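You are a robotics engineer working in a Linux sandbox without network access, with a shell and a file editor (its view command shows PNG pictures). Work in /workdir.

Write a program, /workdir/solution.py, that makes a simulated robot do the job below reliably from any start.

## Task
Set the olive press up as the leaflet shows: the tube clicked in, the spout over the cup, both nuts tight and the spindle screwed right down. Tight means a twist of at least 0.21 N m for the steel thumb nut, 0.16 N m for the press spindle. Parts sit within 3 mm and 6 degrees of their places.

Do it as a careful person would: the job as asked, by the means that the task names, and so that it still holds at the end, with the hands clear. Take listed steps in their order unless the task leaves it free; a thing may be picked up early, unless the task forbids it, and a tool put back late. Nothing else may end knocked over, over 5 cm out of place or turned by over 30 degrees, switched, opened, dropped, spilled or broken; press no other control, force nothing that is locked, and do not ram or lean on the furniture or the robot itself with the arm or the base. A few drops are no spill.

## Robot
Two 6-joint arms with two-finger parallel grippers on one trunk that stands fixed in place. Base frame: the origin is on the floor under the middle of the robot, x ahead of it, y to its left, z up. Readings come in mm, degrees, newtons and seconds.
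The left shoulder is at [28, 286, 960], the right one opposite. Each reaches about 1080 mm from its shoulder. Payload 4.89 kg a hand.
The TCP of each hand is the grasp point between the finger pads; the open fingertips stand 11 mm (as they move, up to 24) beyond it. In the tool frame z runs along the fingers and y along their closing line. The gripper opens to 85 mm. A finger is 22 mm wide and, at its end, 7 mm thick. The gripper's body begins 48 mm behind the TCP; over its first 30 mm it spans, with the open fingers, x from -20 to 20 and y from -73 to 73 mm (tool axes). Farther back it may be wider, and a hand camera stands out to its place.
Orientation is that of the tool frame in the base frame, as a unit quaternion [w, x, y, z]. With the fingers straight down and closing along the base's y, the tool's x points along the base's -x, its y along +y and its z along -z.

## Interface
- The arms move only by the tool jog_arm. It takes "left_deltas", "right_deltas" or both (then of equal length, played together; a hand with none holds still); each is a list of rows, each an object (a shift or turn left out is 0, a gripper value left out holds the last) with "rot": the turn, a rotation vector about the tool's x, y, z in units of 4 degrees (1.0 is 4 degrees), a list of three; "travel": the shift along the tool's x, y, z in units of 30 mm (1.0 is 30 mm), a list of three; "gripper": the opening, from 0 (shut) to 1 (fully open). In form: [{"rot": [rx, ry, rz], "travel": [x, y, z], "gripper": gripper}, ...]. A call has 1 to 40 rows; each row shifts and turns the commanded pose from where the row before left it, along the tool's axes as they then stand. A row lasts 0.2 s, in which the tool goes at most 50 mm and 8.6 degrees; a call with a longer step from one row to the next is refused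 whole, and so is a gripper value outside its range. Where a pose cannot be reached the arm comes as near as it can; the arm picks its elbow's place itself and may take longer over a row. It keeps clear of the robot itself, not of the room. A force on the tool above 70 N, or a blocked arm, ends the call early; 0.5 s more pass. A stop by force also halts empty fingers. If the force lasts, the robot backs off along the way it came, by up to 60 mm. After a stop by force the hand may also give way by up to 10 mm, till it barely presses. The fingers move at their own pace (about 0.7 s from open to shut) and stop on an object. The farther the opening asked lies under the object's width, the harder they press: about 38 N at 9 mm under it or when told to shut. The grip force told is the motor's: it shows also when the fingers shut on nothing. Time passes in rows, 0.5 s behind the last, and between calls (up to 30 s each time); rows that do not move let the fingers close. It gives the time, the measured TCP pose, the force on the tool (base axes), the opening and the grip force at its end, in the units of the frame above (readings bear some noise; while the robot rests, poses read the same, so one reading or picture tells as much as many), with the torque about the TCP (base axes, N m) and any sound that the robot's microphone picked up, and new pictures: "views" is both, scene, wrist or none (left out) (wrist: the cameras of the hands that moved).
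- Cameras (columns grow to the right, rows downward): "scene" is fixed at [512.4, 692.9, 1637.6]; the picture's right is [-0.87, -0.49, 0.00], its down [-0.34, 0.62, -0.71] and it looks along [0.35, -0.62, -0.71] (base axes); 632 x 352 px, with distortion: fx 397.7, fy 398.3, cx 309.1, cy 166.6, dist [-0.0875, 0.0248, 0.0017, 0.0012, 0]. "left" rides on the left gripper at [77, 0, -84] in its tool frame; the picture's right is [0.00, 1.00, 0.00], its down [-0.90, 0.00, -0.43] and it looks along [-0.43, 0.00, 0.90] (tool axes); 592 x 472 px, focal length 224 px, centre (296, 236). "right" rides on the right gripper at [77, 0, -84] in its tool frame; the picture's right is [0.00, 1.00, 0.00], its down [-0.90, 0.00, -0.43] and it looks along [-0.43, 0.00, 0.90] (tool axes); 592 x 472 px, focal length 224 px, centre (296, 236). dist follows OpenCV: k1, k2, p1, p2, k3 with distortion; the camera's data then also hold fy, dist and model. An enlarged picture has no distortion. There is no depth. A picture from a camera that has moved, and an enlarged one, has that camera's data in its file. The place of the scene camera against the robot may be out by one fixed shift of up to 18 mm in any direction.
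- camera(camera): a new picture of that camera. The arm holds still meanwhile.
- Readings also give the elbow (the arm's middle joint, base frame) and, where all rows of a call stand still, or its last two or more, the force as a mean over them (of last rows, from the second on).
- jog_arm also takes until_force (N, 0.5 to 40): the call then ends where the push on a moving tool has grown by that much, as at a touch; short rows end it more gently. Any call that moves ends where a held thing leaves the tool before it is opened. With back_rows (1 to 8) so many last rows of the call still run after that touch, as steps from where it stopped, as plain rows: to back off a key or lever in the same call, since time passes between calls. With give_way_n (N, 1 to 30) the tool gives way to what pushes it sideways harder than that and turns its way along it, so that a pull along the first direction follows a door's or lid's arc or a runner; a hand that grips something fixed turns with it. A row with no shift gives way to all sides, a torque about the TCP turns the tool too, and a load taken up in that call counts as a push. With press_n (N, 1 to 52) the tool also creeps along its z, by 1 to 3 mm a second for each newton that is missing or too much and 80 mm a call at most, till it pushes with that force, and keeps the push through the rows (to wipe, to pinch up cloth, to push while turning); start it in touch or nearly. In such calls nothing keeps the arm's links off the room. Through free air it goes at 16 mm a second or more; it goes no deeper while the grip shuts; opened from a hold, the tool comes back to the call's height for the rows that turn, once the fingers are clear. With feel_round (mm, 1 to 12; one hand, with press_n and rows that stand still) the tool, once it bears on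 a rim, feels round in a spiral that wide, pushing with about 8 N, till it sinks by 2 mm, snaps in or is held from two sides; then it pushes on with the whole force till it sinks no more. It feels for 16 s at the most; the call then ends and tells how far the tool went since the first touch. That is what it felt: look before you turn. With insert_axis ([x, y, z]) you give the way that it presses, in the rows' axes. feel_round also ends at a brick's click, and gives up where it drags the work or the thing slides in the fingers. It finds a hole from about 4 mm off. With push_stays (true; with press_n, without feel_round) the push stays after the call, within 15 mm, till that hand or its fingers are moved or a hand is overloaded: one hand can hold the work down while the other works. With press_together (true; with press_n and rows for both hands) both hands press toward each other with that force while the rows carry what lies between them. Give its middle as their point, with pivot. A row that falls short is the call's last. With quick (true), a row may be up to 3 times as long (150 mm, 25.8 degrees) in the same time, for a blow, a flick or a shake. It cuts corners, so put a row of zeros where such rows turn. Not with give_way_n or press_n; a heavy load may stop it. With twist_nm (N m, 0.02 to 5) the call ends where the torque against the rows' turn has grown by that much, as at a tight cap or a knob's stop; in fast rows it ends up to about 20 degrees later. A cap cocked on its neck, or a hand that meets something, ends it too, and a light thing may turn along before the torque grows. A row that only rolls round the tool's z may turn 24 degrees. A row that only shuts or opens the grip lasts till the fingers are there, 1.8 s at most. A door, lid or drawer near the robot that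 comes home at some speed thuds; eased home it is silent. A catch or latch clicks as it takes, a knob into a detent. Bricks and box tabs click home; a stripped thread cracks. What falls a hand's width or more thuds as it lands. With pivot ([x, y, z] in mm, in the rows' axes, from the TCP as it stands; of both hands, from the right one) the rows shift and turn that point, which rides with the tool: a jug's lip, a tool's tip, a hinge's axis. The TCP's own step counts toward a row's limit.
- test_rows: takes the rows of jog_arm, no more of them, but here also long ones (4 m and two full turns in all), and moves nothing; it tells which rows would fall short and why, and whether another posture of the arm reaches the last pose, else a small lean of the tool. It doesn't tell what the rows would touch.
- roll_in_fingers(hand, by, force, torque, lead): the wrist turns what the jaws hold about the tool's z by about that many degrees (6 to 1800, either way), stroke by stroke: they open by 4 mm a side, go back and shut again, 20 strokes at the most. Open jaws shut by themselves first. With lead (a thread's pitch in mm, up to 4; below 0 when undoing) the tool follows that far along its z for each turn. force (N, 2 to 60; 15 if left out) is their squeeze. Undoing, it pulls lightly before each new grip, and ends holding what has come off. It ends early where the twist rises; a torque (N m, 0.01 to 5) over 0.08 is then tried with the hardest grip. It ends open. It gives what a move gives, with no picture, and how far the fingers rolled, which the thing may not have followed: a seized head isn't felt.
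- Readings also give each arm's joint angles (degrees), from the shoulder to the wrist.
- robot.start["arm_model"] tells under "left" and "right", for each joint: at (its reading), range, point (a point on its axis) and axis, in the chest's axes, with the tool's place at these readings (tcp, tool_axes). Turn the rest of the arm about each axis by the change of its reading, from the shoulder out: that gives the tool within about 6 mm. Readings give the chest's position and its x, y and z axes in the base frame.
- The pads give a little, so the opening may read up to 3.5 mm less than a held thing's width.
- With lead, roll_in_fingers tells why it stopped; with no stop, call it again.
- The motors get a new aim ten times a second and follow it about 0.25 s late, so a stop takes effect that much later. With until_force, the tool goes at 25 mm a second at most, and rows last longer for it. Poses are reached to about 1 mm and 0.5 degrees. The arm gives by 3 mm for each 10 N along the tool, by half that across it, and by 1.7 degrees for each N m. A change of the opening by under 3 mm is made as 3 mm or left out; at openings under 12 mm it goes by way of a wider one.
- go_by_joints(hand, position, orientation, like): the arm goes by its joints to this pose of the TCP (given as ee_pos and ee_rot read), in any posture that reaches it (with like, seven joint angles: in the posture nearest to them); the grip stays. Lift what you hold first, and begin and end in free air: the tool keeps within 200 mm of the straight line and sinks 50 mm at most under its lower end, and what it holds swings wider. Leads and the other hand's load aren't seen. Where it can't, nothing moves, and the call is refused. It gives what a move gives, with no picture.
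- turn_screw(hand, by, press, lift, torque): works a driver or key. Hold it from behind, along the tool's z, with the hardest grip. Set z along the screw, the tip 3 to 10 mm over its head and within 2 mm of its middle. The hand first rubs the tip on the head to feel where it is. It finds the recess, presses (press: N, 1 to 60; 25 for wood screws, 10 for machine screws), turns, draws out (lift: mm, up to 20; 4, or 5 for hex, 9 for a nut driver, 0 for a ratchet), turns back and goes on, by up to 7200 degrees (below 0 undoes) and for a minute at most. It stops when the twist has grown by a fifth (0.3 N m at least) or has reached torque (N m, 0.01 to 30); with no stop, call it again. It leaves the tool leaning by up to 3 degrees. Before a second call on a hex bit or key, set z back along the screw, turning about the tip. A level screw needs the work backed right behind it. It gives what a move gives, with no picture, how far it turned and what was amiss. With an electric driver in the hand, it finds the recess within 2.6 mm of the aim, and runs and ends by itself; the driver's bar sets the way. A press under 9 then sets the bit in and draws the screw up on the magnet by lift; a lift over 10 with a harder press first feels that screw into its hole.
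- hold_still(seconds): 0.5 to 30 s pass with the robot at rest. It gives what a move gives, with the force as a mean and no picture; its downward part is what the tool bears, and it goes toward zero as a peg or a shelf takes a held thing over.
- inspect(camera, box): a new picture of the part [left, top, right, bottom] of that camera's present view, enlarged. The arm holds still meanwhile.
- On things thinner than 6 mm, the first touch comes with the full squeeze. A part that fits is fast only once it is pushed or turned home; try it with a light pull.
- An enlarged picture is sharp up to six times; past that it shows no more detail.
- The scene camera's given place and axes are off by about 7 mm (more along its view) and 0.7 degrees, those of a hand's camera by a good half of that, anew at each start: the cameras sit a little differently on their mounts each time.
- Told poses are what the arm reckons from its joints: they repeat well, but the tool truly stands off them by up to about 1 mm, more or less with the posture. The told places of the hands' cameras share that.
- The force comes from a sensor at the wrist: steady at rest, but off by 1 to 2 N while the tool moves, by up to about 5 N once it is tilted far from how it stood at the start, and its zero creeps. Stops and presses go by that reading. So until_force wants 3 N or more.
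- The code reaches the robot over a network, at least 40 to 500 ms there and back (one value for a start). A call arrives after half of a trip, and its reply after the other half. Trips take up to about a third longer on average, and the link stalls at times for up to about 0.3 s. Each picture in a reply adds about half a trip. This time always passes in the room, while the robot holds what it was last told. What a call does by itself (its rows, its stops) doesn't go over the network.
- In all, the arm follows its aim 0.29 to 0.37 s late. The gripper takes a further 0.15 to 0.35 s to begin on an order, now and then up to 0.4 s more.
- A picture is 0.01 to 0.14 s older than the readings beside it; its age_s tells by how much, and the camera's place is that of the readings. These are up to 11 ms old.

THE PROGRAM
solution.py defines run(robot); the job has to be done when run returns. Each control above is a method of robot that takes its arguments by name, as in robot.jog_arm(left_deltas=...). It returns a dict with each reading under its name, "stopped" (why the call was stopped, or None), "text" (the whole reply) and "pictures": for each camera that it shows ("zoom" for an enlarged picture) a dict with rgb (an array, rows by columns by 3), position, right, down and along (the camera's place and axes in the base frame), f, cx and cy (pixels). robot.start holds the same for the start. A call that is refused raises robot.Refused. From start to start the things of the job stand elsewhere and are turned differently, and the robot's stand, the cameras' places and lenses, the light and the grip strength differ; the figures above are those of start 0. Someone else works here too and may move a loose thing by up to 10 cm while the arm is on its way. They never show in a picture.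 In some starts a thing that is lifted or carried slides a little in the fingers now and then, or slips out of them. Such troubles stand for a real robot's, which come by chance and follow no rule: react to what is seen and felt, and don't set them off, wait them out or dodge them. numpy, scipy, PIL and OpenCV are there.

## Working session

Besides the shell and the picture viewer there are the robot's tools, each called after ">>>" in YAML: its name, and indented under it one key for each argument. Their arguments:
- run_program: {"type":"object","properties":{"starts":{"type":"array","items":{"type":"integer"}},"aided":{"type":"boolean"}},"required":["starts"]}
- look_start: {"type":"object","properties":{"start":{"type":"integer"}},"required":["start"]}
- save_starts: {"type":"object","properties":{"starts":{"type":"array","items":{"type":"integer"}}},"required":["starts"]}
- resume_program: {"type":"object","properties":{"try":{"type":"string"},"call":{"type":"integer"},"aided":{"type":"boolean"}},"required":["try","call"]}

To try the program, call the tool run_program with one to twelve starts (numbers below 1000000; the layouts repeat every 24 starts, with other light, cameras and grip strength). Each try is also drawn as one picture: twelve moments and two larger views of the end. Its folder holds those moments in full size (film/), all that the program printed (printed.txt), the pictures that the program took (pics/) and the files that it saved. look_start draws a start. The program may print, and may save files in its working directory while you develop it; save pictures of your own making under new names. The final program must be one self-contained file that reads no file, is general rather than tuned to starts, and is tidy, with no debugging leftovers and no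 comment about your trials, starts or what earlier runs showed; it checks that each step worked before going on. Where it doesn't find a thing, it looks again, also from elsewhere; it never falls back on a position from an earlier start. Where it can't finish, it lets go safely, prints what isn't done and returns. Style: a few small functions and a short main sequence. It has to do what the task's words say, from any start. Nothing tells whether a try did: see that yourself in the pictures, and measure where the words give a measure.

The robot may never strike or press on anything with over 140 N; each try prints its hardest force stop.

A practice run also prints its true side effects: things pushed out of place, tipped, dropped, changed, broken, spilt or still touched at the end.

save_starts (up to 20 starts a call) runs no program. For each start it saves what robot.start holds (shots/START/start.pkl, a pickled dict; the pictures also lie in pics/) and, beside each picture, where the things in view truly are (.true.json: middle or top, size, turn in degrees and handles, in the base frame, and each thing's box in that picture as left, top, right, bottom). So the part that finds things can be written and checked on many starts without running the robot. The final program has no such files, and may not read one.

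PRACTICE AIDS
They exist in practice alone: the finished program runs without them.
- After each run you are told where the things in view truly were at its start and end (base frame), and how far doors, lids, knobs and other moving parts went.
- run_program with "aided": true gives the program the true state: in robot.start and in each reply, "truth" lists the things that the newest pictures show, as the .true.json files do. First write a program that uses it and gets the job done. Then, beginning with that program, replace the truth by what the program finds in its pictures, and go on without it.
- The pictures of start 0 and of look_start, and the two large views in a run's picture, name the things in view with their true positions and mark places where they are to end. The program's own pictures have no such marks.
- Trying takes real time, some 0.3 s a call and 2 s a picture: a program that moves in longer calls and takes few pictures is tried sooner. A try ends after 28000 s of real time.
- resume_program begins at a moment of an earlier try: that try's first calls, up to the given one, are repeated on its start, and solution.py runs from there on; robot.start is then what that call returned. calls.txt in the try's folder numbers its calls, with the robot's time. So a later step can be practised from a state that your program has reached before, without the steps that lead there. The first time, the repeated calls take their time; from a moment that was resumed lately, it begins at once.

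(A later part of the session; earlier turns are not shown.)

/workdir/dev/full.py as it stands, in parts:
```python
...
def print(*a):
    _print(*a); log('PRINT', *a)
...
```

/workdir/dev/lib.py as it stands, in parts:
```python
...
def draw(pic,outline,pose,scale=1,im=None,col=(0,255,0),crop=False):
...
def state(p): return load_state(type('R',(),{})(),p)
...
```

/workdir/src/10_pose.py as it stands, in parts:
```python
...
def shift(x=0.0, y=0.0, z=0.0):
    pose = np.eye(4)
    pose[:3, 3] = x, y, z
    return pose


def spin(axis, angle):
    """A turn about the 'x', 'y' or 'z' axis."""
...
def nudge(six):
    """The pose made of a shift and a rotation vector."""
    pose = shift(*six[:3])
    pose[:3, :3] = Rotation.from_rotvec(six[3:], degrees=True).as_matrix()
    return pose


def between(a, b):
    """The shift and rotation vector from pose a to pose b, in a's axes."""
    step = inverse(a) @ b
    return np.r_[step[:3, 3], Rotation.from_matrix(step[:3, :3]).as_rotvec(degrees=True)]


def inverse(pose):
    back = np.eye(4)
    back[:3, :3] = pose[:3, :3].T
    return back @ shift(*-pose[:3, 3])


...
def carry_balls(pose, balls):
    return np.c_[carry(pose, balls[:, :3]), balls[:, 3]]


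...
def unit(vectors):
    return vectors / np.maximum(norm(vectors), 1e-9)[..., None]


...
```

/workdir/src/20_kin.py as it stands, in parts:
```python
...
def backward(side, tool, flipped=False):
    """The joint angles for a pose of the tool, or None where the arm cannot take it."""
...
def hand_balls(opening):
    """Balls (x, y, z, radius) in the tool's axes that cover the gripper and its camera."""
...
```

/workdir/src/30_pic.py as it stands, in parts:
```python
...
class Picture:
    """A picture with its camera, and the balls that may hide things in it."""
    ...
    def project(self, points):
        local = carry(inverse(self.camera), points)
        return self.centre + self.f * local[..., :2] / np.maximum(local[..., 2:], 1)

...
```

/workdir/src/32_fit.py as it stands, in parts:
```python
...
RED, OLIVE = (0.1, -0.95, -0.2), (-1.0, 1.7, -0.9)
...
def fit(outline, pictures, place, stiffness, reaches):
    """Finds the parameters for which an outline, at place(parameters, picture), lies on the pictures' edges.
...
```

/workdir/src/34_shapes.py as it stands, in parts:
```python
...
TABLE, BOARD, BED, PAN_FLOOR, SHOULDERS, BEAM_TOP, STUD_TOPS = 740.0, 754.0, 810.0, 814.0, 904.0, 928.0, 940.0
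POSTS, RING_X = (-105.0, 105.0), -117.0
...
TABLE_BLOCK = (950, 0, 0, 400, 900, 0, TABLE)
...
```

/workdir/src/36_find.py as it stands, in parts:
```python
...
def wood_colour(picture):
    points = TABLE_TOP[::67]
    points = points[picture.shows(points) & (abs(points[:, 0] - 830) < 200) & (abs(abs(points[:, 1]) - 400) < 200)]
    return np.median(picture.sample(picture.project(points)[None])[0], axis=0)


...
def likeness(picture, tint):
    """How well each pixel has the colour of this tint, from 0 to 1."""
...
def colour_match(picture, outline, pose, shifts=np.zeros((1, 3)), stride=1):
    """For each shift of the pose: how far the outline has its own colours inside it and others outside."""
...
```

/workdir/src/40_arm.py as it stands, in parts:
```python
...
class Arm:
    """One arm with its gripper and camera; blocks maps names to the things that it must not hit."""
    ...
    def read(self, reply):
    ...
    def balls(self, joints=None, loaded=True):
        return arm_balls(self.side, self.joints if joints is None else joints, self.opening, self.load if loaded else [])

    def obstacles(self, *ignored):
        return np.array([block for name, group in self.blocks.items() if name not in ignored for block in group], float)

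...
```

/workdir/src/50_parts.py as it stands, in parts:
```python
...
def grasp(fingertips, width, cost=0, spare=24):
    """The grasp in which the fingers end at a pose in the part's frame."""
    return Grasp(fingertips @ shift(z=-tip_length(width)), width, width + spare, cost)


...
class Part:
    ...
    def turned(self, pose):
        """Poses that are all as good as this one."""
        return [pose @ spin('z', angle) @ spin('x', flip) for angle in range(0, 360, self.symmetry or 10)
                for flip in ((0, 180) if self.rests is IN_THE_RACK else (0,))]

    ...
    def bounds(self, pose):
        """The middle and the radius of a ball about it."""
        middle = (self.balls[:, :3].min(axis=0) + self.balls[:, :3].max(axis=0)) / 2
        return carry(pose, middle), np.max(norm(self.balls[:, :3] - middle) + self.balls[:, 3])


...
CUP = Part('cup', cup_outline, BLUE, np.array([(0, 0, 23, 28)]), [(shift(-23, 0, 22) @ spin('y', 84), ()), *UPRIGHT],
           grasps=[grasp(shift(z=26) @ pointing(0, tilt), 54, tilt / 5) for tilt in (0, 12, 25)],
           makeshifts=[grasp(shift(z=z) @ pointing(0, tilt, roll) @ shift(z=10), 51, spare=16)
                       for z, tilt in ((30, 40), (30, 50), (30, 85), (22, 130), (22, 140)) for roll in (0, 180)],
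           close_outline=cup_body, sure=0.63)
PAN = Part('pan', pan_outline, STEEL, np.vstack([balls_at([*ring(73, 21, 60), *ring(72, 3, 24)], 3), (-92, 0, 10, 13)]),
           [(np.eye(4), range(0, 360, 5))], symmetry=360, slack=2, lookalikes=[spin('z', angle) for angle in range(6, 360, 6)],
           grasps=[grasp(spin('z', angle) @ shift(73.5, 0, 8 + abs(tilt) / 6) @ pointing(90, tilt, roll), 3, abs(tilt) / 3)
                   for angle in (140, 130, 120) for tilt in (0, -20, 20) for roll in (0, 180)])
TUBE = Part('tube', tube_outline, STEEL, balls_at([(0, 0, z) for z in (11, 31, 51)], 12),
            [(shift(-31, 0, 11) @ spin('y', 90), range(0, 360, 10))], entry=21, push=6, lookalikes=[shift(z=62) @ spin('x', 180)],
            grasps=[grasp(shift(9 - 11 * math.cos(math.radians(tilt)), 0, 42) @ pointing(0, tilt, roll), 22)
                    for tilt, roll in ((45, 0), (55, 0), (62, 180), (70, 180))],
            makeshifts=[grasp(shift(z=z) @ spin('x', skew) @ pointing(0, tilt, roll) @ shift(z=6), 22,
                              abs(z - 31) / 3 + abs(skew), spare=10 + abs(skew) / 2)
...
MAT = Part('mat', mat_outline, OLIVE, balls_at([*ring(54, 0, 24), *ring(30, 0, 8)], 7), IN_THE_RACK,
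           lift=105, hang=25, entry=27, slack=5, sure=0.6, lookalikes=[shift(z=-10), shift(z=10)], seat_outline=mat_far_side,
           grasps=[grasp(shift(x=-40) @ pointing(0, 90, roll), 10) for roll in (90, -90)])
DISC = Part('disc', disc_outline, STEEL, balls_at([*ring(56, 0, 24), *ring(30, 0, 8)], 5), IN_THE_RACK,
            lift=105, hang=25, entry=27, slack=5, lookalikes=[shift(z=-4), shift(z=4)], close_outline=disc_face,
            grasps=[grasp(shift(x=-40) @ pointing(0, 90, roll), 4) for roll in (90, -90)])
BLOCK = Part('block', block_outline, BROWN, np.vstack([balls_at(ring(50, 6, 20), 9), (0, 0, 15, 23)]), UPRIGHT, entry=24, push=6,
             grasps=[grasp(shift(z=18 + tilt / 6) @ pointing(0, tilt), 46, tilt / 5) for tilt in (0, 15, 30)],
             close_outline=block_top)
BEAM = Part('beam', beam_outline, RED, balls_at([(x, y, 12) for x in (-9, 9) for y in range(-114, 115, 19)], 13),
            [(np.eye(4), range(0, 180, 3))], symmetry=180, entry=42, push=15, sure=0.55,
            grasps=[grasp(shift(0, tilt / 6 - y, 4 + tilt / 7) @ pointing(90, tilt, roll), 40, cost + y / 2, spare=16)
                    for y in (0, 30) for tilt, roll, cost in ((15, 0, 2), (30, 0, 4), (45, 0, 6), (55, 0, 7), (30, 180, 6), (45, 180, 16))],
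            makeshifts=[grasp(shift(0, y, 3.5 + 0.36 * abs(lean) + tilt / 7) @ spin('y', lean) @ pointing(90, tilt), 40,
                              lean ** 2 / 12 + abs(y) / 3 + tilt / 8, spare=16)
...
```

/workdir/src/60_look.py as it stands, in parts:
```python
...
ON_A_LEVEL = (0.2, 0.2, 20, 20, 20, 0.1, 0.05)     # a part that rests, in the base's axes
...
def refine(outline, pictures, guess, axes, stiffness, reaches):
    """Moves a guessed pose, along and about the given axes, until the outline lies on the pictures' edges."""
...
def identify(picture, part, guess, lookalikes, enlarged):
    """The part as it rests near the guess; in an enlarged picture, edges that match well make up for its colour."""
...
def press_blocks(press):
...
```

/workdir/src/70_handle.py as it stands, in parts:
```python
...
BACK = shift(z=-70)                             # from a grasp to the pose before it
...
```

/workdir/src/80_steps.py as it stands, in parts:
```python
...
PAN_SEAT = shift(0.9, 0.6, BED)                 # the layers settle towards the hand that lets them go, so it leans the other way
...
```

View /tmp/beam_fail.png

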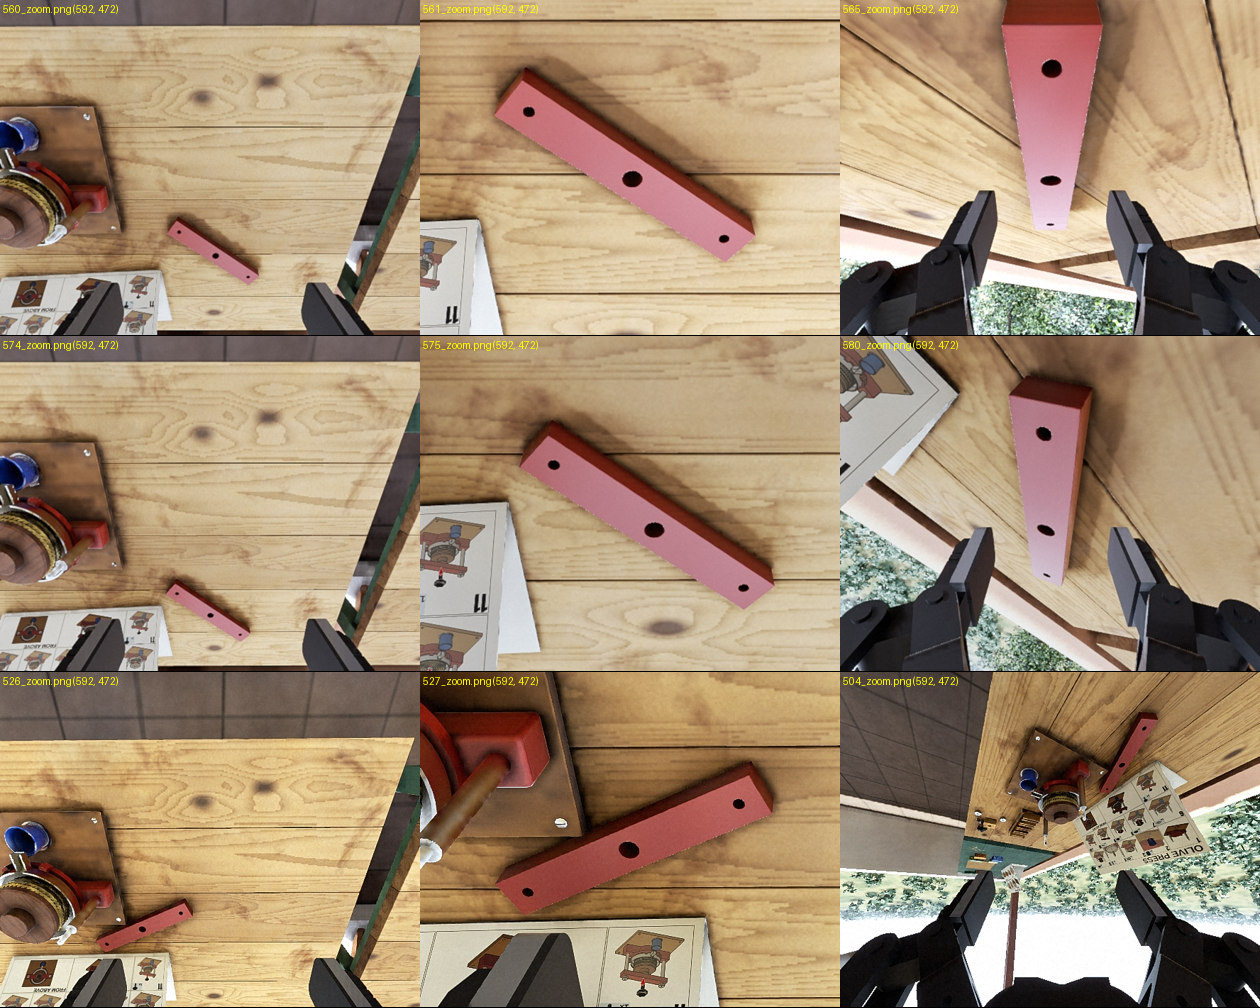

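```bash
cd /workdir && cat src/30_pic.py src/32_fit.py; grep -n "def beam_outline" -A14 src/34_shapes.py; sed -n 1,40p src/36_find.py; cat runs/042_start127/pics/580_zoom.json; ls runs/039_start104 | grep state; grep -n -i "beam" runs/039_start104/log.txt | cut -c1-220 | tail -20
```

```text
# ---------------------------------------------------------------- pictures

class Picture:
    """A picture with its camera, and the balls that may hide things in it."""

    def __init__(self, shot, correction, hiders, wood=None):
        self.rgb = shot['rgb'].astype(np.float32)
        self.told = np.eye(4)
        self.told[:3] = np.column_stack([shot[key] for key in ('right', 'down', 'along', 'position')])
        self.camera = self.told @ correction
        self.f, self.centre = shot['f'], np.array([shot['cx'], shot['cy']]) - 0.5
        self.hiders, self.wood = hiders, wood

    def project(self, points):
        local = carry(inverse(self.camera), points)
        return self.centre + self.f * local[..., :2] / np.maximum(local[..., 2:], 1)

    def pixel_size(self, points):
        return carry(inverse(self.camera), points)[..., 2] / self.f

    def sample(self, pixels, image=None):
        x, y = np.moveaxis(pixels.astype(np.float32), -1, 0)
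        return cv2.remap(self.rgb if image is None else image, x, y, cv2.INTER_LINEAR, borderMode=cv2.BORDER_REPLICATE)

    def shows(self, points):
        """Which of the points lie in the picture and are not hidden."""
        pixels = self.project(points)
        seen = np.all((pixels > 3) & (pixels < np.array(self.rgb.shape[1::-1]) - 4), axis=-1)
        rays = points - self.camera[:3, 3]
        lengths = norm(rays)
        for ball in self.hiders:
            offset = ball[:3] - self.camera[:3, 3]
            along = np.clip(rays @ offset / lengths, 0, lengths)
            seen &= offset @ offset - along * (2 * (rays @ offset) / lengths - along) > ball[3] ** 2
        return seen


# ---------------------------------------------------------------- fitting outlines to pictures
# An outline is an array of rows (point, tangent, tint). The tint is how the colour on the left of
# the edge differs from that on its right, as the camera sees it; with ANY, every contrast counts.

ANY, LIGHT, DARK, STEEL = (0, 0, 0), (0.3, 0.5, 0.8), (-0.58, -0.58, -0.58), (-0.3, 0.1, 0.95)
BLUE, BLACK, BROWN = (-0.75, -0.6, -0.2), (-0.85, -0.5, -0.1), (-0.7, -0.65, -0.3)
RED, OLIVE = (0.1, -0.95, -0.2), (-1.0, 1.7, -0.9)


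def ring(radius, z=0, count=48):
    angles = np.arange(count) * 2 * np.pi / count
    return np.c_[radius * np.cos(angles), radius * np.sin(angles), np.full(count, z)]


def rectangle(x, y, z=0):
    corners = np.array([(x, -y, z), (x, y, z), (-x, y, z), (-x, -y, z)])
    return np.vstack([segment(a, b, count=int(norm(b - a) / 5))[:, :3] for a, b in zip(corners, np.roll(corners, -1, 0))])


def segment(start, end, tint=ANY, count=12):
    points = np.linspace(start, end, 2 * count + 1)[1::2]
    return np.c_[points, np.tile([*unit(np.subtract(end, start)), *tint], (count, 1))]


def loop(points, tint=ANY):
    return np.c_[points, unit(np.roll(points, -1, 0) - np.roll(points, 1, 0)), np.tile(tint, (len(points), 1))]


def circle(radius, z, tint=ANY, x=0, y=0, count=48):
    return loop(ring(radius, z, count) + (x, y, 0), tint)


def backwards(edges):
    return edges * (1, 1, 1, -1, -1, -1, 1, 1, 1)


def near_side(edges, eye):
    """Which edges of an anticlockwise loop about the z axis lie on the side that faces the eye."""
    return np.cross(eye - edges[:, :3], edges[:, 3:6])[:, 2] > 0


def clear_of(edges, eye, radius, z):
    """Which of the edges below a round plate about the z axis are not hidden by it."""
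    towards = eye - edges[:, :3]
    return (eye[2] < z) | (norm((edges[:, :3] + towards * (z - edges[:, 2:3]) / towards[:, 2:])[:, :2]) > radius)


def silhouette(eye, cloud, tint, count=72):
    """The outline of the convex body that a cloud of points spans."""
    rays = cloud - eye
    ahead = unit(rays.mean(axis=0))
    across = unit(np.cross(ahead, (0.6, 0.5, 0.62)))
    flat = rays @ np.c_[across, np.cross(across, ahead)] / (rays @ ahead)[:, None]
    hull = cv2.convexHull(flat.astype(np.float32), returnPoints=False).ravel()
    hull = np.r_[hull, hull[0]]
    way = np.r_[0, np.cumsum(norm(np.diff(flat[hull], axis=0)))]
    stations = np.linspace(0, way[-1], count, endpoint=False)
    return loop(np.column_stack([np.interp(stations, way, values) for values in cloud[hull].T]), tint)


@functools.lru_cache
def lathe(*profile):
    """The cloud of a body of revolution; its profile is made of (radius, z)."""
    return np.vstack([ring(radius, z, 72) for radius, z in profile])


def find_edges(picture, outline, pose, reach):
    """For each point of an outline in view: the point, the edge found near it, its normal and its contrast."""
    edges = outline(carry(inverse(pose), picture.camera[:3, 3]))
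    edges = edges[picture.shows(carry(pose, edges[:, :3]))]
    if not len(edges):
        return np.empty((0, 3)), np.empty((0, 2)), np.empty((0, 2)), np.empty(0)
    points = carry(pose, edges[:, :3])
    pixels, size = picture.project(points), picture.pixel_size(points)
    along = unit(picture.project(carry(pose, edges[:, :3] + 0.1 * edges[:, 3:6])) - pixels)
    inward = along[:, ::-1] * (1, -1)
    width = np.maximum(reach / size, 1.5)[:, None]
    offsets = np.arange(-math.ceil(1.5 * width.max()) - 3, math.ceil(1.5 * width.max()) + 3.1, 0.5)
    lines = pixels[:, None] + offsets[:, None] * inward[:, None]
    colours = sum(picture.sample(lines + step * along[:, None]) for step in (-1.5, 0, 1.5)) / 3
    slope = gaussian_filter1d(colours, 2, axis=1, order=1) / np.sqrt(colours.mean(axis=(1, 2), keepdims=True) + 20)
    tints = edges[:, None, 6:]
    response = np.where(norm(tints) > 0, np.maximum(np.sum(slope * tints, axis=2), 0), 0.7 * norm(slope))
    peaks = (response >= np.roll(response, 1, axis=1)) & (response > np.roll(response, -1, axis=1))
    scores = (response * peaks * np.exp(-(offsets / width) ** 2))[:, 1:-1]
    best, row = scores.argmax(axis=1) + 1, np.arange(len(edges))
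    before, top, after = (response[row, best + i] for i in (-1, 0, 1))
    found = offsets[best] + 0.25 * (after - before) / np.maximum(2 * top - before - after, 1e-6)
    return edges[:, :3], pixels + found[:, None] * inward, inward * size[:, None], top * (scores.max(axis=1) > 0)


def fit(outline, pictures, place, stiffness, reaches):
    """Finds the parameters for which an outline, at place(parameters, picture), lies on the pictures' edges.

    Each parameter is drawn towards zero with its stiffness. Also gives the share of points that match.
    """
    def misses(parameters):
        return np.concatenate([
            np.sum((picture.project(carry(place(parameters, picture), points)) - found) * normals, axis=1)
            for picture, (points, found, normals, _) in zip(pictures, matches)])

    def cost(parameters):
        miss = misses(parameters)
        return np.r_[weights * miss / (1 + (3 * miss / reach) ** 2) ** 0.45, stiffness * parameters]

    parameters, stiffness = np.zeros(len(stiffness)), np.array(stiffness)
    for reach in reaches:
        matches = [find_edges(picture, outline, place(parameters, picture), reach) for picture in pictures]
        contrast = np.concatenate([match[3] for match in matches])
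        if len(contrast) < 12:
            return parameters, 0.0
        weights = np.minimum(contrast / 0.3, 1)
        parameters = least_squares(cost, parameters, max_nfev=15).x
    tolerance = np.maximum(0.8, np.concatenate([norm(match[2]) for match in matches]))
    return parameters, float(np.mean((abs(misses(parameters)) < tolerance) & (contrast > 0.08)))


80:def beam_outline(eye):
81-    top = loop(rectangle(20, 125, 24))
82-    return np.vstack([silhouette(eye, np.vstack([rectangle(20, 125), top[:, :3]]), RED, 116), top[near_side(top, eye)],
83-                      circle(8.3, 24, DARK, count=20), *(circle(4.5, 24, DARK, 0, y, 16) for y in POSTS)])
84-
85-
86-def nut_outline(eye):
87-    return np.vstack([circle(14, 17, STEEL), circle(4.1, 17, DARK, count=24)])
88-
89-
90-def nut_body(eye):
91-    """Its whole outline, which holds from any side."""
92-    body, collar = silhouette(eye, lathe((13.7, 6), (14.7, 7), (14.7, 16), (13.7, 17)), ANY, 48), circle(9, 0, count=36)
93-    if eye[2] < 0:
94-        return np.vstack([body, collar, backwards(circle(4.1, 0, DARK, count=16))])
# ---------------------------------------------------------------- finding things by their colours
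# For each tint, the range of its (brightness, greyness, rosiness), all measured against the table's wood.

COLOURS = {
    STEEL: ((0.1, 0.16, -0.2), (9, 0.9, 0.15)),
    BLUE: ((-9, 1.25, -9), (0, 9, 9)),
    BLACK: ((-1.4, 0.5, -0.2), (0.1, 1.45, 0.2)),
    RED: ((-9, -9, 0.15), (9, 0.9, 9)),
    BROWN: ((-1.1, 0.09, 0.05), (-0.05, 0.6, 0.25)),
    OLIVE: ((-9, -9, -9), (9, 0.35, -0.07)),
    DARK: ((-9, -9, -9), (-0.7, 9, 9)),
}
SOFTNESS = (0.2, 0.1, 0.05)
TABLE_TOP = np.array([(x, y, TABLE) for x in range(580, 1100, 3) for y in range(-690, 690, 3)])


def wood_colour(picture):
    points = TABLE_TOP[::67]
    points = points[picture.shows(points) & (abs(points[:, 0] - 830) < 200) & (abs(abs(points[:, 1]) - 400) < 200)]
    return np.median(picture.sample(picture.project(points)[None])[0], axis=0)


def likeness(picture, tint):
    """How well each pixel has the colour of this tint, from 0 to 1."""
    red, green, blue = np.moveaxis(np.log((cv2.GaussianBlur(picture.rgb, (0, 0), 0.8) + 10) / (picture.wood + 10)), -1, 0)
    bright, cool = (red + green + blue) / 3, blue - red
    features = np.dstack([bright, cool - 0.45 * bright, red - green + 0.45 * cool])
    low, high = COLOURS[tint]
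    inside = np.minimum(features - low, high - features) / SOFTNESS
    return np.clip(inside.min(axis=2) + 0.5, 0, 1).astype(np.float32)


def colour_match(picture, outline, pose, shifts=np.zeros((1, 3)), stride=1):
    """For each shift of the pose: how far the outline has its own colours inside it and others outside."""
    eye = picture.camera[:3, 3]
    edges = outline(carry(inverse(pose), eye))[::stride]
    marks = []
    for tint in COLOURS:
        own = edges[np.all(edges[:, 6:] == tint, axis=1)]
{"position": [928.4, 116.2, 874.9], "right": [-0.7094, 0.6078, -0.3568], "down": [0.2018, 0.6603, 0.7234], "along": [0.6753, 0.4411, -0.5911], "f": 350.9, "cx": 295.2, "cy": 224.2, "age_s": 0.1}state_10beam.pkl
state_11nut.pkl
state_12nut.pkl
state_13spindle.pkl
state_1cup.pkl
state_2pan.pkl
state_3tube.pkl
state_4mat.pkl
state_5mat.pkl
state_6disc.pkl
state_7mat.pkl
state_8mat.pkl
state_9block.pkl
4:[31 64s] round left beam [1020.  125.] 0.73; pan [785. 187.] 0.57; tube [788. 438.] 0.50; cup [927. 401.] 0.31;
6:[42 100s] round left beam [1021.  125.] 0.76; pan [784. 187.] 0.57; tube [786. 434.] 0.37; cup [927. 401.] 0.31;
21:[80 171s] round left beam [1021.  125.] 0.74; pan [785. 185.] 0.51; tube [788. 438.] 0.48;
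37:[124 309s] round left beam [1021.  125.] 0.75; tube [786. 434.] 0.37;
170:[465 961s] round left beam [1021.  125.] 0.78;
171:[466 961s] closer beam [1021.28  124.66  740.  ] 0.752996
172:[466 961s] plan beam left plan_move 65.92 [ -2.  77.  36. 135.  50. -59.] [  8.  69.  24. 101.  46. -78.]
173:[470 973s] seen beam [-0.24  0.96 -0.   -0.   -0.   -0.02] 0.6881039
174:[476 984s] grip beam 40.00 [ 0.7 -0.5  1.6]
175:[481 992s] hold beam [ 2.38  0.43 -2.07 -0.36  0.36 -0.17] 0.70
182:[494 1010s] hold beam [-0.19 -0.02 -0.16 -0.08  0.87  0.06] 0.72
200:[523 1057s] sits beam [-1.27 -0.73 -0.04 -0.06  0.58 -0.02] 0.71 [(919, -51, 916, -90, 0)]
201:[523 1057s] STATE 10beam
```

```bash
cd /workdir && sed -n 40,74p src/36_find.py; cat > dev/bm1.py <<'E'
exec(open('/workdir/dev/lib.py').read())
from PIL import Image
def pic(run,n,corr=np.eye(4),hiders=np.empty((0,4)),wood=None):
    d=json.load(open(f'/workdir/runs/{run}/pics/{n}_zoom.json')); d['rgb']=np.array(Image.open(f'/workdir/runs/{run}/pics/{n}_zoom.png').convert('RGB'))
    return Picture(d,corr,hiders,wood)
if __name__=='__main__':
    R='042_start127'
    o=pic(R,574); wood=wood_colour(o); print('wood',wood)
    ims=[]
    for a,b,c in ((561,565,(1020,251,-128)),(575,580,(1094,237,-130)),(587,591,(1094,237,-130))):
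        T=shift(c[0],c[1],740)@spin('z',c[2]+90)
        p=pic(R,a,wood=wood); t=identify(p,BEAM,T,(),True); print(a,t.mark,between(T,t.pose))
        q=pic(R,b,wood=wood)
        pose,share=refine(BEAM.outline,[q],t.pose,shift(*BEAM.bounds(t.pose)[0]),ON_A_LEVEL,(6,4,2,1,1))
        print(b,'share',share,'colour',colour_match(q,BEAM.outline,pose),between(t.pose,pose))
        pose2,share=refine(BEAM.outline,[q],T,shift(*BEAM.bounds(T)[0]),ON_A_LEVEL,(6,4,2,1,1))
        print(b,' from truth: share',share,'colour',colour_match(q,BEAM.outline,pose2),between(T,pose2))
        im=draw(q,BEAM.outline,t.pose,col=(255,255,0)); im=draw(q,BEAM.outline,pose,im=im)
        ims.append(np.hstack([im,cv2.cvtColor((likeness(q,RED)*255).astype(np.uint8),cv2.COLOR_GRAY2BGR)]))
    cv2.imwrite('/tmp/bm1.png',np.vstack(ims[:2]))
E
python3 dev/bm1.py
```

```text
        own = edges[np.all(edges[:, 6:] == tint, axis=1)]
        if len(own):
            points = carry(pose, own[:, :3])
            inward = unit(np.cross(eye - points, own[:, 3:6] @ pose[:3, :3].T))
            outside, *inside = (picture.sample(picture.project(shifts[:, None] + points + depth * inward), likeness(picture, tint))
                                for depth in (-3.5, 1.5, 4, 7))
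            marks.append(np.max(inside, axis=0) - outside)
    return np.hstack(marks).mean(axis=1)


def search(picture, part, area, count):
    """The poses in which a part may be resting in an area of the table, the likeliest first."""
    image = likeness(picture, part.tint)
    size = int(4 * part.bounds(np.eye(4))[1] / picture.pixel_size(area.mean(axis=0)))
    patches = cv2.dilate(image, np.ones((11, 11))) - cv2.blur(image, (size, size))
    found = []
    for rest, yaws in (entry for entry in part.rests if entry[1]):
        tops = area + (0, 0, np.max(carry(rest, part.balls[:, :3])[:, 2] + part.balls[:, 3]))
        strength = [picture.sample(piece[None], patches)[0] for piece in np.array_split(picture.project(tops), 8)]
        strong = np.concatenate(strength) > 0.45
        spots = area[strong][picture.shows(tops[strong])]
        cells = np.unique(spots // 60, axis=0, return_inverse=True)[1].ravel()
        for cell in set(cells):
            group = spots[cells == cell]
            middle = group.mean(axis=0)
            marks = np.array([colour_match(picture, part.outline, shift(*middle) @ spin('z', yaw) @ rest, group - middle, 3)
                              for yaw in yaws])
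            found += [(mark, spot, rest, yaws[i]) for mark, i, spot in zip(marks.max(axis=0), marks.argmax(axis=0), group) if mark > 0.25]
    best = []
    for _, spot, rest, yaw in sorted(found, key=lambda entry: -entry[0]):
        if len(best) < count and all(norm(spot - better) > 25 for better, _ in best):
            best.append((spot, shift(*spot) @ spin('z', yaw) @ rest))
    return [pose for _, pose in best]


wood [205.15 184.05 147.61]
561 0.69911504 [-1.14 -0.77  0.    0.    0.   -0.43]
565 share 0.3333333333333333 colour [0.73] [ 0.23 -4.02  0.    0.   -0.   -0.14]
565  from truth: share 0.3710691823899371 colour [0.74] [-0.92 -4.8  -0.    0.   -0.   -0.58]
575 0.76685786 [-0.81 -0.87  0.    0.    0.   -0.51]
580 share 0.5155555555555555 colour [0.81] [-0.64 -3.67  0.    0.   -0.   -0.11]
580  from truth: share 0.5155555555555555 colour [0.82] [-1.48 -4.53  0.    0.    0.   -0.63]
587 0.7876106 [-1.08 -1.    0.    0.    0.   -0.51]
591 share 0.5022222222222222 colour [0.8] [-0.29 -3.59  0.    0.    0.   -0.11]
591  from truth: share 0.5111111111111111 colour [0.81] [-1.4  -4.59  0.    0.    0.   -0.62]
```

View /tmp/bm1.png

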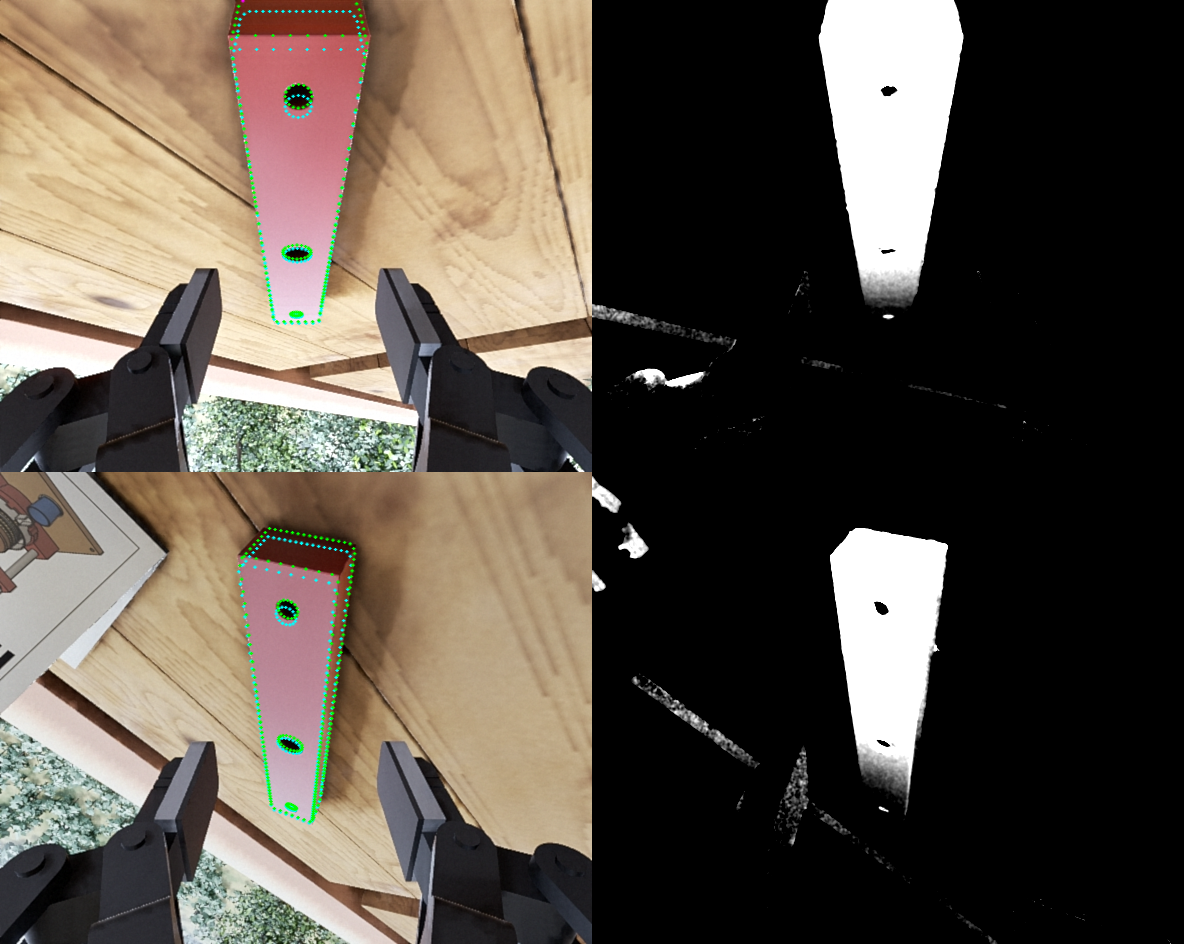

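```bash
cd /workdir && ls runs/042_start127/pics | grep json | head -16 | while read f; do echo $f $(cut -c1-45 runs/042_start127/pics/$f); done; grep -n "def hand_balls" -A22 src/20_kin.py; cat src/10_pose.py | sed -n 1,61p
```

```text
000_left.json {"position": [392.6, 59.5, 1257.3], "right":
000_right.json {"position": [509.7, -338.1, 1156.7], "right"
000_scene.json {"position": [606.3, -889.1, 1713.0], "right"
005_zoom.json {"position": [668.6, -132.5, 1205.3], "right"
009_zoom.json {"position": [687.3, -193.9, 1080.3], "right"
013_zoom.json {"position": [595.9, -170.7, 973.4], "right":
017_zoom.json {"position": [660.3, -83.2, 1109.1], "right":
021_zoom.json {"position": [605.8, -466.6, 1148.5], "right"
025_zoom.json {"position": [690.8, 10.5, 1079.5], "right":
029_zoom.json {"position": [600.1, -15.1, 974.3], "right":
033_zoom.json {"position": [667.8, -100.1, 1110.1], "right"
037_zoom.json {"position": [610.1, 281.6, 1148.9], "right":
041_zoom.json {"position": [679.9, 239.9, 1240.8], "right":
046_zoom.json {"position": [679.3, -438.4, 1241.0], "right"
051_zoom.json {"position": [605.9, -466.6, 1148.5], "right"
052_zoom.json {"position": [609.1, 280.9, 1148.9], "right":
51:def hand_balls(opening):
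52-    """Balls (x, y, z, radius) in the tool's axes that cover the gripper and its camera."""
53-    tip, half = tip_length(opening), opening / 2
54-    profile = (3.5, 4, 4), (6.5, 13, 6.5), (6.5, 22, 6.5), (6.5, 31, 6.5), (9, 46, 9), (25, 50, 8)
55-    finger = [(x, half + y, tip - back, r) for y, back, r in profile for x in ((-7, 0, 7) if r < 7 else (-7, 7))]
56-    finger += [(0, half / 2 + 40, tip / 2 - 60, 14), (0, 58, -74, 15), (0, 20, -76, 24)]
57-    body = [(82, 0, -100, 21), (-42, 0, -102, 24), (0, 0, -125, 42), (0, 0, -165, 42), (0, 0, -205, 45)]
58-    return np.vstack([finger, np.multiply(finger, (1, -1, 1, 1)), body])
59-
60-
61-def arm_balls(side, joints, opening, load=()):
62-    """Balls in the base frame that cover the forearm, the wrist, the hand and its load."""
63-    tool, links = forward(side, joints)
64-    hand = np.vstack([hand_balls(opening), *load])
65-    limbs = np.vstack([np.linspace(links[0], links[1], 6), np.linspace(links[1], links[3], 3)[1:], links[2]])
66-    return np.vstack([carry_balls(tool, hand), np.c_[limbs, np.full(len(limbs), 58)]])
67-
68-
69-def gaps(balls, blocks):
70-    """The gap from each ball to each upright block (x, y, yaw, half length, half width, rounding, top)."""
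71-    x, y, yaw, length, width, rounding, top = blocks.T
72-    dx, dy = balls[:, :1] - x, balls[:, 1:2] - y
73-    c, s = np.cos(np.radians(yaw)), np.sin(np.radians(yaw))
# ---------------------------------------------------------------- poses

def shift(x=0.0, y=0.0, z=0.0):
    pose = np.eye(4)
    pose[:3, 3] = x, y, z
    return pose


def spin(axis, angle):
    """A turn about the 'x', 'y' or 'z' axis."""
    i, j = {'x': (1, 2), 'y': (2, 0), 'z': (0, 1)}[axis]
    c, s = math.cos(math.radians(angle)), math.sin(math.radians(angle))
    pose = np.eye(4)
    pose[i, i], pose[i, j], pose[j, i], pose[j, j] = c, -s, s, c
    return pose


def nudge(six):
    """The pose made of a shift and a rotation vector."""
    pose = shift(*six[:3])
    pose[:3, :3] = Rotation.from_rotvec(six[3:], degrees=True).as_matrix()
    return pose


def between(a, b):
    """The shift and rotation vector from pose a to pose b, in a's axes."""
    step = inverse(a) @ b
    return np.r_[step[:3, 3], Rotation.from_matrix(step[:3, :3]).as_rotvec(degrees=True)]


def inverse(pose):
    back = np.eye(4)
    back[:3, :3] = pose[:3, :3].T
    return back @ shift(*-pose[:3, 3])


def carry(pose, points):
    return np.asarray(points, float) @ pose[:3, :3].T + pose[:3, 3]


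def carry_balls(pose, balls):
    return np.c_[carry(pose, balls[:, :3]), balls[:, 3]]


def norm(vectors):
    return np.linalg.norm(vectors, axis=-1)


def unit(vectors):
    return vectors / np.maximum(norm(vectors), 1e-9)[..., None]


def bearing(vector):
    return math.degrees(math.atan2(vector[1], vector[0]))


def pointing(azimuth=0, tilt=0, roll=0):
    """The tool's attitude: fingers down, tilted to point towards an azimuth, rolled about itself."""
    return spin('z', azimuth) @ spin('y', 180 - tilt) @ spin('z', roll)
```

```bash
cd /workdir && cat > dev/bm2.py <<'E'
src=open('/workdir/dev/bm1.py').read().split("if __name__")[0]; exec(src)
def recal(R,nums,press):
    pictures=[pic(R,f'{n:03d}') for n in nums]
    def place(values, picture):
        return picture.camera @ inverse(picture.told @ nudge(values[3:])) @ press @ shift(*values[:2]) @ spin('z', values[2])
    values, share = fit(press_outline, pictures, place, [0, 0, 0] + [0.02] * 6, (12, 8, 5, 3, 2, 1.5, 1, 1))
    return nudge(values[3:]), press @ shift(*values[:2]) @ spin('z', values[2]), share, values
MOUNT=np.eye(4); MOUNT[:3]=np.column_stack([(0,1,0),unit(np.array((-0.9,0,-0.43))),unit(np.array((-0.43,0,0.9))),(77,0,-84)])
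if __name__=='__main__':
    R='042_start127'
    corr,press,share,v=recal(R,(25,29,33,37),shift(870,-100,0)); print(share,v)
    wood=wood_colour(pic(R,574,corr)); ims=[]
    for a,b,c in ((561,565,(1020,251,-128)),(575,580,(1094,237,-130)),(587,591,(1094,237,-130))):
        T=shift(c[0],c[1],740)@spin('z',c[2]+90)
        p=pic(R,a,corr,wood=wood); t=identify(p,BEAM,T,(),True); print(a,t.mark,between(T,t.pose))
        q=pic(R,b,corr,wood=wood); tool=q.told@inverse(MOUNT); q.hiders=carry_balls(tool,hand_balls(56)[:-5])
        for turn in BEAM.turned(t.pose):
            s=identify(q,BEAM,turn,(),True)
            pose,share=refine(BEAM.outline,[q],turn,shift(*BEAM.bounds(turn)[0]),ON_A_LEVEL,(6,4,2,1,1))
            print(b,'mark',s.mark,'share',share,'colour',colour_match(q,BEAM.outline,pose),between(turn,s.pose))
        im=draw(q,BEAM.outline,t.pose,col=(255,255,0)); ims.append(draw(q,BEAM.outline,pose,im=im))
    cv2.imwrite('/tmp/bm1.png',np.hstack(ims[:2]))
E
python3 dev/bm2.py; grep -n "def aligned" -B8 -A10 src/50_parts.py
```

```text
0.8568486096807415 [-0.64 -0.09  0.   -1.41  1.81  6.35  0.09  0.17  0.01]
561 0.74336284 [-0.58 -0.39 -0.   -0.    0.   -0.34]
565 mark 0.39361984 share 0.5126582278481012 colour [0.77] [ 0.31  0.54  0.    0.    0.   -0.21]
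565 mark 0.3994915 share 0.5379746835443038 colour [0.74] [-0.29 -0.55  0.   -0.   -0.   -0.22]
575 0.83172995 [-1.07 -0.75 -0.   -0.    0.   -0.45]
580 mark 0.52573425 share 0.6311111111111111 colour [0.83] [ 0.76  0.77  0.    0.    0.   -0.06]
580 mark 0.5115496 share 0.6133333333333333 colour [0.83] [-0.76 -0.77  0.   -0.   -0.   -0.06]
587 0.8318584 [-1.4  -0.85 -0.   -0.01  0.   -0.47]
591 mark 0.51462615 share 0.6044444444444445 colour [0.85] [ 1.18  0.75 -0.   -0.    0.   -0.05]
591 mark 0.5063644 share 0.6266666666666667 colour [0.81] [-1.18 -0.77 -0.    0.   -0.   -0.05]
41-        self.close_outline = self.close_outline or self.outline
42-        self.seat_outline = self.seat_outline or self.close_outline
43-
44-    def turned(self, pose):
45-        """Poses that are all as good as this one."""
46-        return [pose @ spin('z', angle) @ spin('x', flip) for angle in range(0, 360, self.symmetry or 10)
47-                for flip in ((0, 180) if self.rests is IN_THE_RACK else (0,))]
48-
49:    def aligned(self, pose, model):
50-        """The pose, turned about its axis as near to the model as makes no difference."""
51-        angle = bearing((inverse(pose) @ model)[:, 0])
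52-        return pose @ spin('z', self.symmetry * round(angle / self.symmetry) if self.symmetry else angle)
53-
54-    def overturned(self):
55-        """Its pose upside down on the same spot, in its own frame."""
56-        return shift(z=2 * self.bounds(np.eye(4))[0][2]) @ spin('x', 180)
57-
58-    def tumbled(self, middle):
59-        """The poses in which it may have come down with its middle at a point."""
```

>>> save_starts:
  starts: [127,128]

```text
shots/127: start.pkl, pics/000_scene.true.json, pics/000_right.true.json, pics/000_left.true.json
shots/128: start.pkl, pics/000_scene.true.json, pics/000_right.true.json, pics/000_left.true.json
```

```bash
cd /workdir && ls runs/042_start128/pics | grep json | head -16 | while read f; do echo $f $(cut -c1-45 runs/042_start128/pics/$f); done; cat dev/res.py; sed -n 1,43p src/50_parts.py; sed -n 1,50p src/20_kin.py; sed -n 1,75p src/70_handle.py | grep -n "log(" 
```

```text
000_left.json {"position": [541.6, 205.3, 1201.0], "right":
000_right.json {"position": [500.1, -302.2, 1252.5], "right"
000_scene.json {"position": [629.7, -840.8, 1483.2], "right"
005_zoom.json {"position": [668.4, -132.0, 1204.5], "right"
009_zoom.json {"position": [747.5, -164.8, 1078.8], "right"
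012_zoom.json {"position": [655.4, -138.1, 973.6], "right":
016_zoom.json {"position": [724.5, -51.4, 1110.4], "right":
020_zoom.json {"position": [665.5, -435.7, 1147.1], "right"
024_zoom.json {"position": [745.8, 58.5, 1079.2], "right":
028_zoom.json {"position": [652.9, 33.4, 973.3], "right": [
032_zoom.json {"position": [720.2, -54.4, 1110.0], "right":
036_zoom.json {"position": [663.9, 329.7, 1147.3], "right":
040_zoom.json {"position": [679.4, 290.2, 1240.6], "right":
045_zoom.json {"position": [679.5, -390.2, 1240.6], "right"
049_zoom.json {"position": [665.7, -435.7, 1147.3], "right"
050_zoom.json {"position": [663.1, 328.7, 1147.4], "right":
def run(robot):
    import traceback
    robot = Wrap(robot)
    L, R, names = load_state(robot, '/workdir/runs/032_start52/state_9block.pkl')
    arms, loose = (R, L), [globals()[n.upper()] for n in names]
    try:
        put(arms, loose, BEAM, shift(z=SHOULDERS))
        log('DONE')
    except Exception: log('FAILED', traceback.format_exc()[-900:])
# ---------------------------------------------------------------- the parts

@dataclasses.dataclass
class Grasp:
    hold: np.ndarray        # the tool's pose in the part's frame
    width: float            # between the fingers
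    opening: float          # of the fingers on their way to it
    cost: float


def grasp(fingertips, width, cost=0, spare=24):
    """The grasp in which the fingers end at a pose in the part's frame."""
    return Grasp(fingertips @ shift(z=-tip_length(width)), width, width + spare, cost)


def balls_at(points, radius):
    return np.c_[points, np.full(len(points), radius)]


@dataclasses.dataclass(eq=False)
class Part:
    name: str
    outline: object
    tint: tuple             # of its top
    balls: np.ndarray       # cover it
    rests: list             # (pose on the table with its top over the origin, yaws to search); the best comes last
    grasps: list = ()
    makeshifts: list = ()   # grasps that will only do to shift it on the table
    symmetry: int = 0       # the least turn about its axis that leaves it as it was; 0 if it is round
    lift: float = 45        # how far it is first lifted straight up
    hang: float = 0         # how much it counts that it hangs under the fingers, where it cannot swing down
    entry: float = 12       # from how far above its place it has to go straight down
    push: float = 4         # the force with which it is felt to be down
    slack: float = 2.7      # how far from its place it may be seen
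    sure: float = 0.7       # the mark from which it is taken as found when it is examined
    lookalikes: list = ()   # poses in its own frame that it is easily mistaken for
    close_outline: object = None    # the outline for close looks, against any background
    seat_outline: object = None     # and for when it is in the press

    def __post_init__(self):
        self.close_outline = self.close_outline or self.outline
        self.seat_outline = self.seat_outline or self.close_outline

# ---------------------------------------------------------------- the arms' build

SHOULDER = np.array([60.0, -420.0, 960.0])      # of the right arm; the left one is its mirror image
UPPER_ARM, FOREARM, WRIST_SIDE, WRIST_NECK, HAND = 425.0, 392.0, 134.0, 100.0, 242.0
JOINT_LOW = np.array([-100, -60, 12, -60, -160, -170])
JOINT_HIGH = np.array([100, 105, 155, 265, 160, 170])
MIRROR = {'right': np.eye(4), 'left': np.diag([1.0, -1.0, 1.0, 1.0])}


def forward(side, joints):
    """The tool's pose, and the places of the elbow and the three wrist joints."""
    elbow = shift(*SHOULDER) @ spin('z', joints[0]) @ spin('y', joints[1]) @ shift(z=UPPER_ARM)
    first = elbow @ spin('y', joints[2]) @ shift(z=FOREARM)
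    second = first @ shift(y=WRIST_SIDE) @ spin('y', -joints[3])
    third = second @ shift(x=WRIST_NECK) @ spin('x', 90 - joints[4])
    tool = third @ spin('z', -joints[5]) @ pointing() @ shift(z=HAND)
    links = carry(MIRROR[side], [link[:3, 3] for link in (elbow, first, second, third)])
    return MIRROR[side] @ tool @ MIRROR[side], links


def backward(side, tool, flipped=False):
    """The joint angles for a pose of the tool, or None where the arm cannot take it."""
    tool = MIRROR[side] @ tool @ MIRROR[side]
    wrist = tool[:3, 3] - HAND * tool[:3, 2] - SHOULDER
    if norm(wrist[:2]) < 2 * WRIST_SIDE:
        return None
    pan = bearing(wrist) - math.degrees(math.asin(WRIST_SIDE / norm(wrist[:2])))
    turns = (spin('z', -pan) @ tool @ pointing())[:3, :3]
    sign = -1 if flipped else 1
    pitch = bearing(sign * turns[[2, 0], 2])
    swing = bearing([-turns[1, 2], sign * norm(turns[1, :2])])
    roll = -bearing(sign * turns[1, [1, 0]])
    x, _, z = carry(spin('z', -pan), wrist) - WRIST_NECK * spin('y', pitch)[:3, 0]
    cosine = (x * x + z * z - UPPER_ARM ** 2 - FOREARM ** 2) / (2 * UPPER_ARM * FOREARM)
    if abs(cosine) > 1:
        return None
    bend = math.acos(cosine)
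    lift = bearing([z, x]) - bearing([UPPER_ARM + FOREARM * cosine, FOREARM * math.sin(bend)])
    bend = math.degrees(bend)
    joints = np.array([pan, lift, bend, (lift + bend - pitch + 76) % 360 - 76, swing, roll])
    inside = np.all(joints > JOINT_LOW) and np.all(joints < JOINT_HIGH) and abs(joints[4]) > 20
    return joints if inside else None


def tip_length(opening):
    """How far the fingertips stand beyond the TCP."""
    return 24 - 13.4 * (opening / 85) ** 2.8


@functools.lru_cache
73:        log('touch', between(tool, arm.pose), arm.force)
```

```bash
cd /workdir && cat > dev/bm3.py <<'E'
exec(open('/workdir/dev/bm2.py').read().split("\nif __name__=='__main__':\n    R=")[0])
for R,s,press,nums in (('042_start127',127,shift(870,-100,0),dict(right=(9,13,17,21),left=(25,29,33,37))),('042_start128',128,shift(920,-50,0),dict(right=(9,12,16,20),left=(24,28,32,36)))):
    start=pickle.load(open(f'/workdir/shots/{s}/start.pkl','rb')); start.pop('truth',None)
    rob=type('R',(),{'start':start})(); blocks={'table':[TABLE_BLOCK],'rack':[]}
    arms=[Arm(rob,side,blocks) for side in ('left','right')]
    for A in arms:
        A.correction,A.press,share,v=recal(R,nums[A.side],press); print(s,A.side,share,v,A.mount[:3,3])
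        A.pose=A.aim=pic(R,f'{nums[A.side][-1]:03d}').told@inverse(A.mount); A.joints=A.rest=backward(A.side,A.pose)
    P0=arms[1].press; blocks['press']=press_blocks(P0); top=PAN_FLOOR
    seats=[(CUP,shift(RING_X,0,BOARD)),(PAN,PAN_SEAT),(TUBE,PAN_SEAT@shift(z=PAN_FLOOR-BED))]
    for part in (MAT,MAT,DISC,MAT,MAT):
        seats.append((part,shift(z=top+part.grasps[0].width/2))); top+=part.grasps[0].width
    seats.append((BLOCK,shift(z=top)))
    for n,(part,seat) in enumerate(seats): blocks[part.name,12-n]=part.blocks(P0@seat)
    keys=('load','correction','aim','mount','press','held','pose','joints','opening','wood','rest')
    pickle.dump(dict(calls=0,clock=0,blocks=blocks,things=[[],[]],extra=['beam','nut','nut','spindle'],arms=[{k:getattr(A,k) for k in keys} for A in arms],start=start),open(f'/workdir/dev/state{s}.pkl','wb'))
E
python3 dev/bm3.py
cat > dev/bm4.py <<'E'
exec(open('/workdir/dev/bm1.py').read().split("if __name__")[0])
L,Rr,_=state('/workdir/dev/state127.pkl'); R='042_start127'
wood=wood_colour(pic(R,574,L.correction)); T=shift(1094,237,740)@spin('z',-40)
t=identify(pic(R,575,L.correction,wood=wood),BEAM,T,(),True)
q=pic(R,580,L.correction,wood=wood); tool=q.told@inverse(L.mount)
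q.hiders=np.vstack([carry_balls(tool,hand_balls(56)[:-5]),Rr.balls(loaded=False)])
for turn in BEAM.turned(t.pose):
    s=identify(q,BEAM,turn,(),True); print(s.mark,between(turn,s.pose))
print('box would be', q.project(BEAM.bounds(t.pose)[0]))
blocks=L.obstacles('table')
for planner in (plan_move,plan_shift):
    plan=planner(L,t,L.press@shift(z=SHOULDERS),blocks)
    print(planner.__name__, plan and (plan.ease,plan.flipped,between(plan.here@plan.grasp.hold@BACK,tool),between(t.pose,plan.here)))
E
python3 dev/bm4.py
```

```text
127 left 0.8568486096807415 [-0.64 -0.09  0.   -1.41  1.81  6.35  0.09  0.17  0.01] [ 77.47   0.6  -84.65]
127 right 0.8730650154798761 [ 0.4   1.56 -0.11 -6.66 -0.05 -0.98 -0.32 -0.64 -0.  ] [ 77.3    1.05 -84.6 ]
128 left 0.8359133126934984 [ 1.15  0.08  0.11 -3.21 -1.02  9.51 -0.24 -0.11  0.1 ] [ 76.2  -0.5 -84.9]
128 right 0.866869918699187 [ 2.41 -0.4  -0.12  0.37 -2.89  4.16  0.09  0.02 -0.19] [ 76.2  -0.9 -85. ]
0.52573425 [ 0.76  0.77  0.    0.    0.   -0.06]
0.5115496 [-0.76 -0.77  0.   -0.   -0.   -0.06]
box would be [297.   258.18]
plan_move None
plan_shift (np.float64(36.03814257289388), False, array([ 20.76,  -0.36, -11.18,  -0.02,  -0.05,   0.13]), array([0., 0., 0., 0., 0., 0.]))
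```

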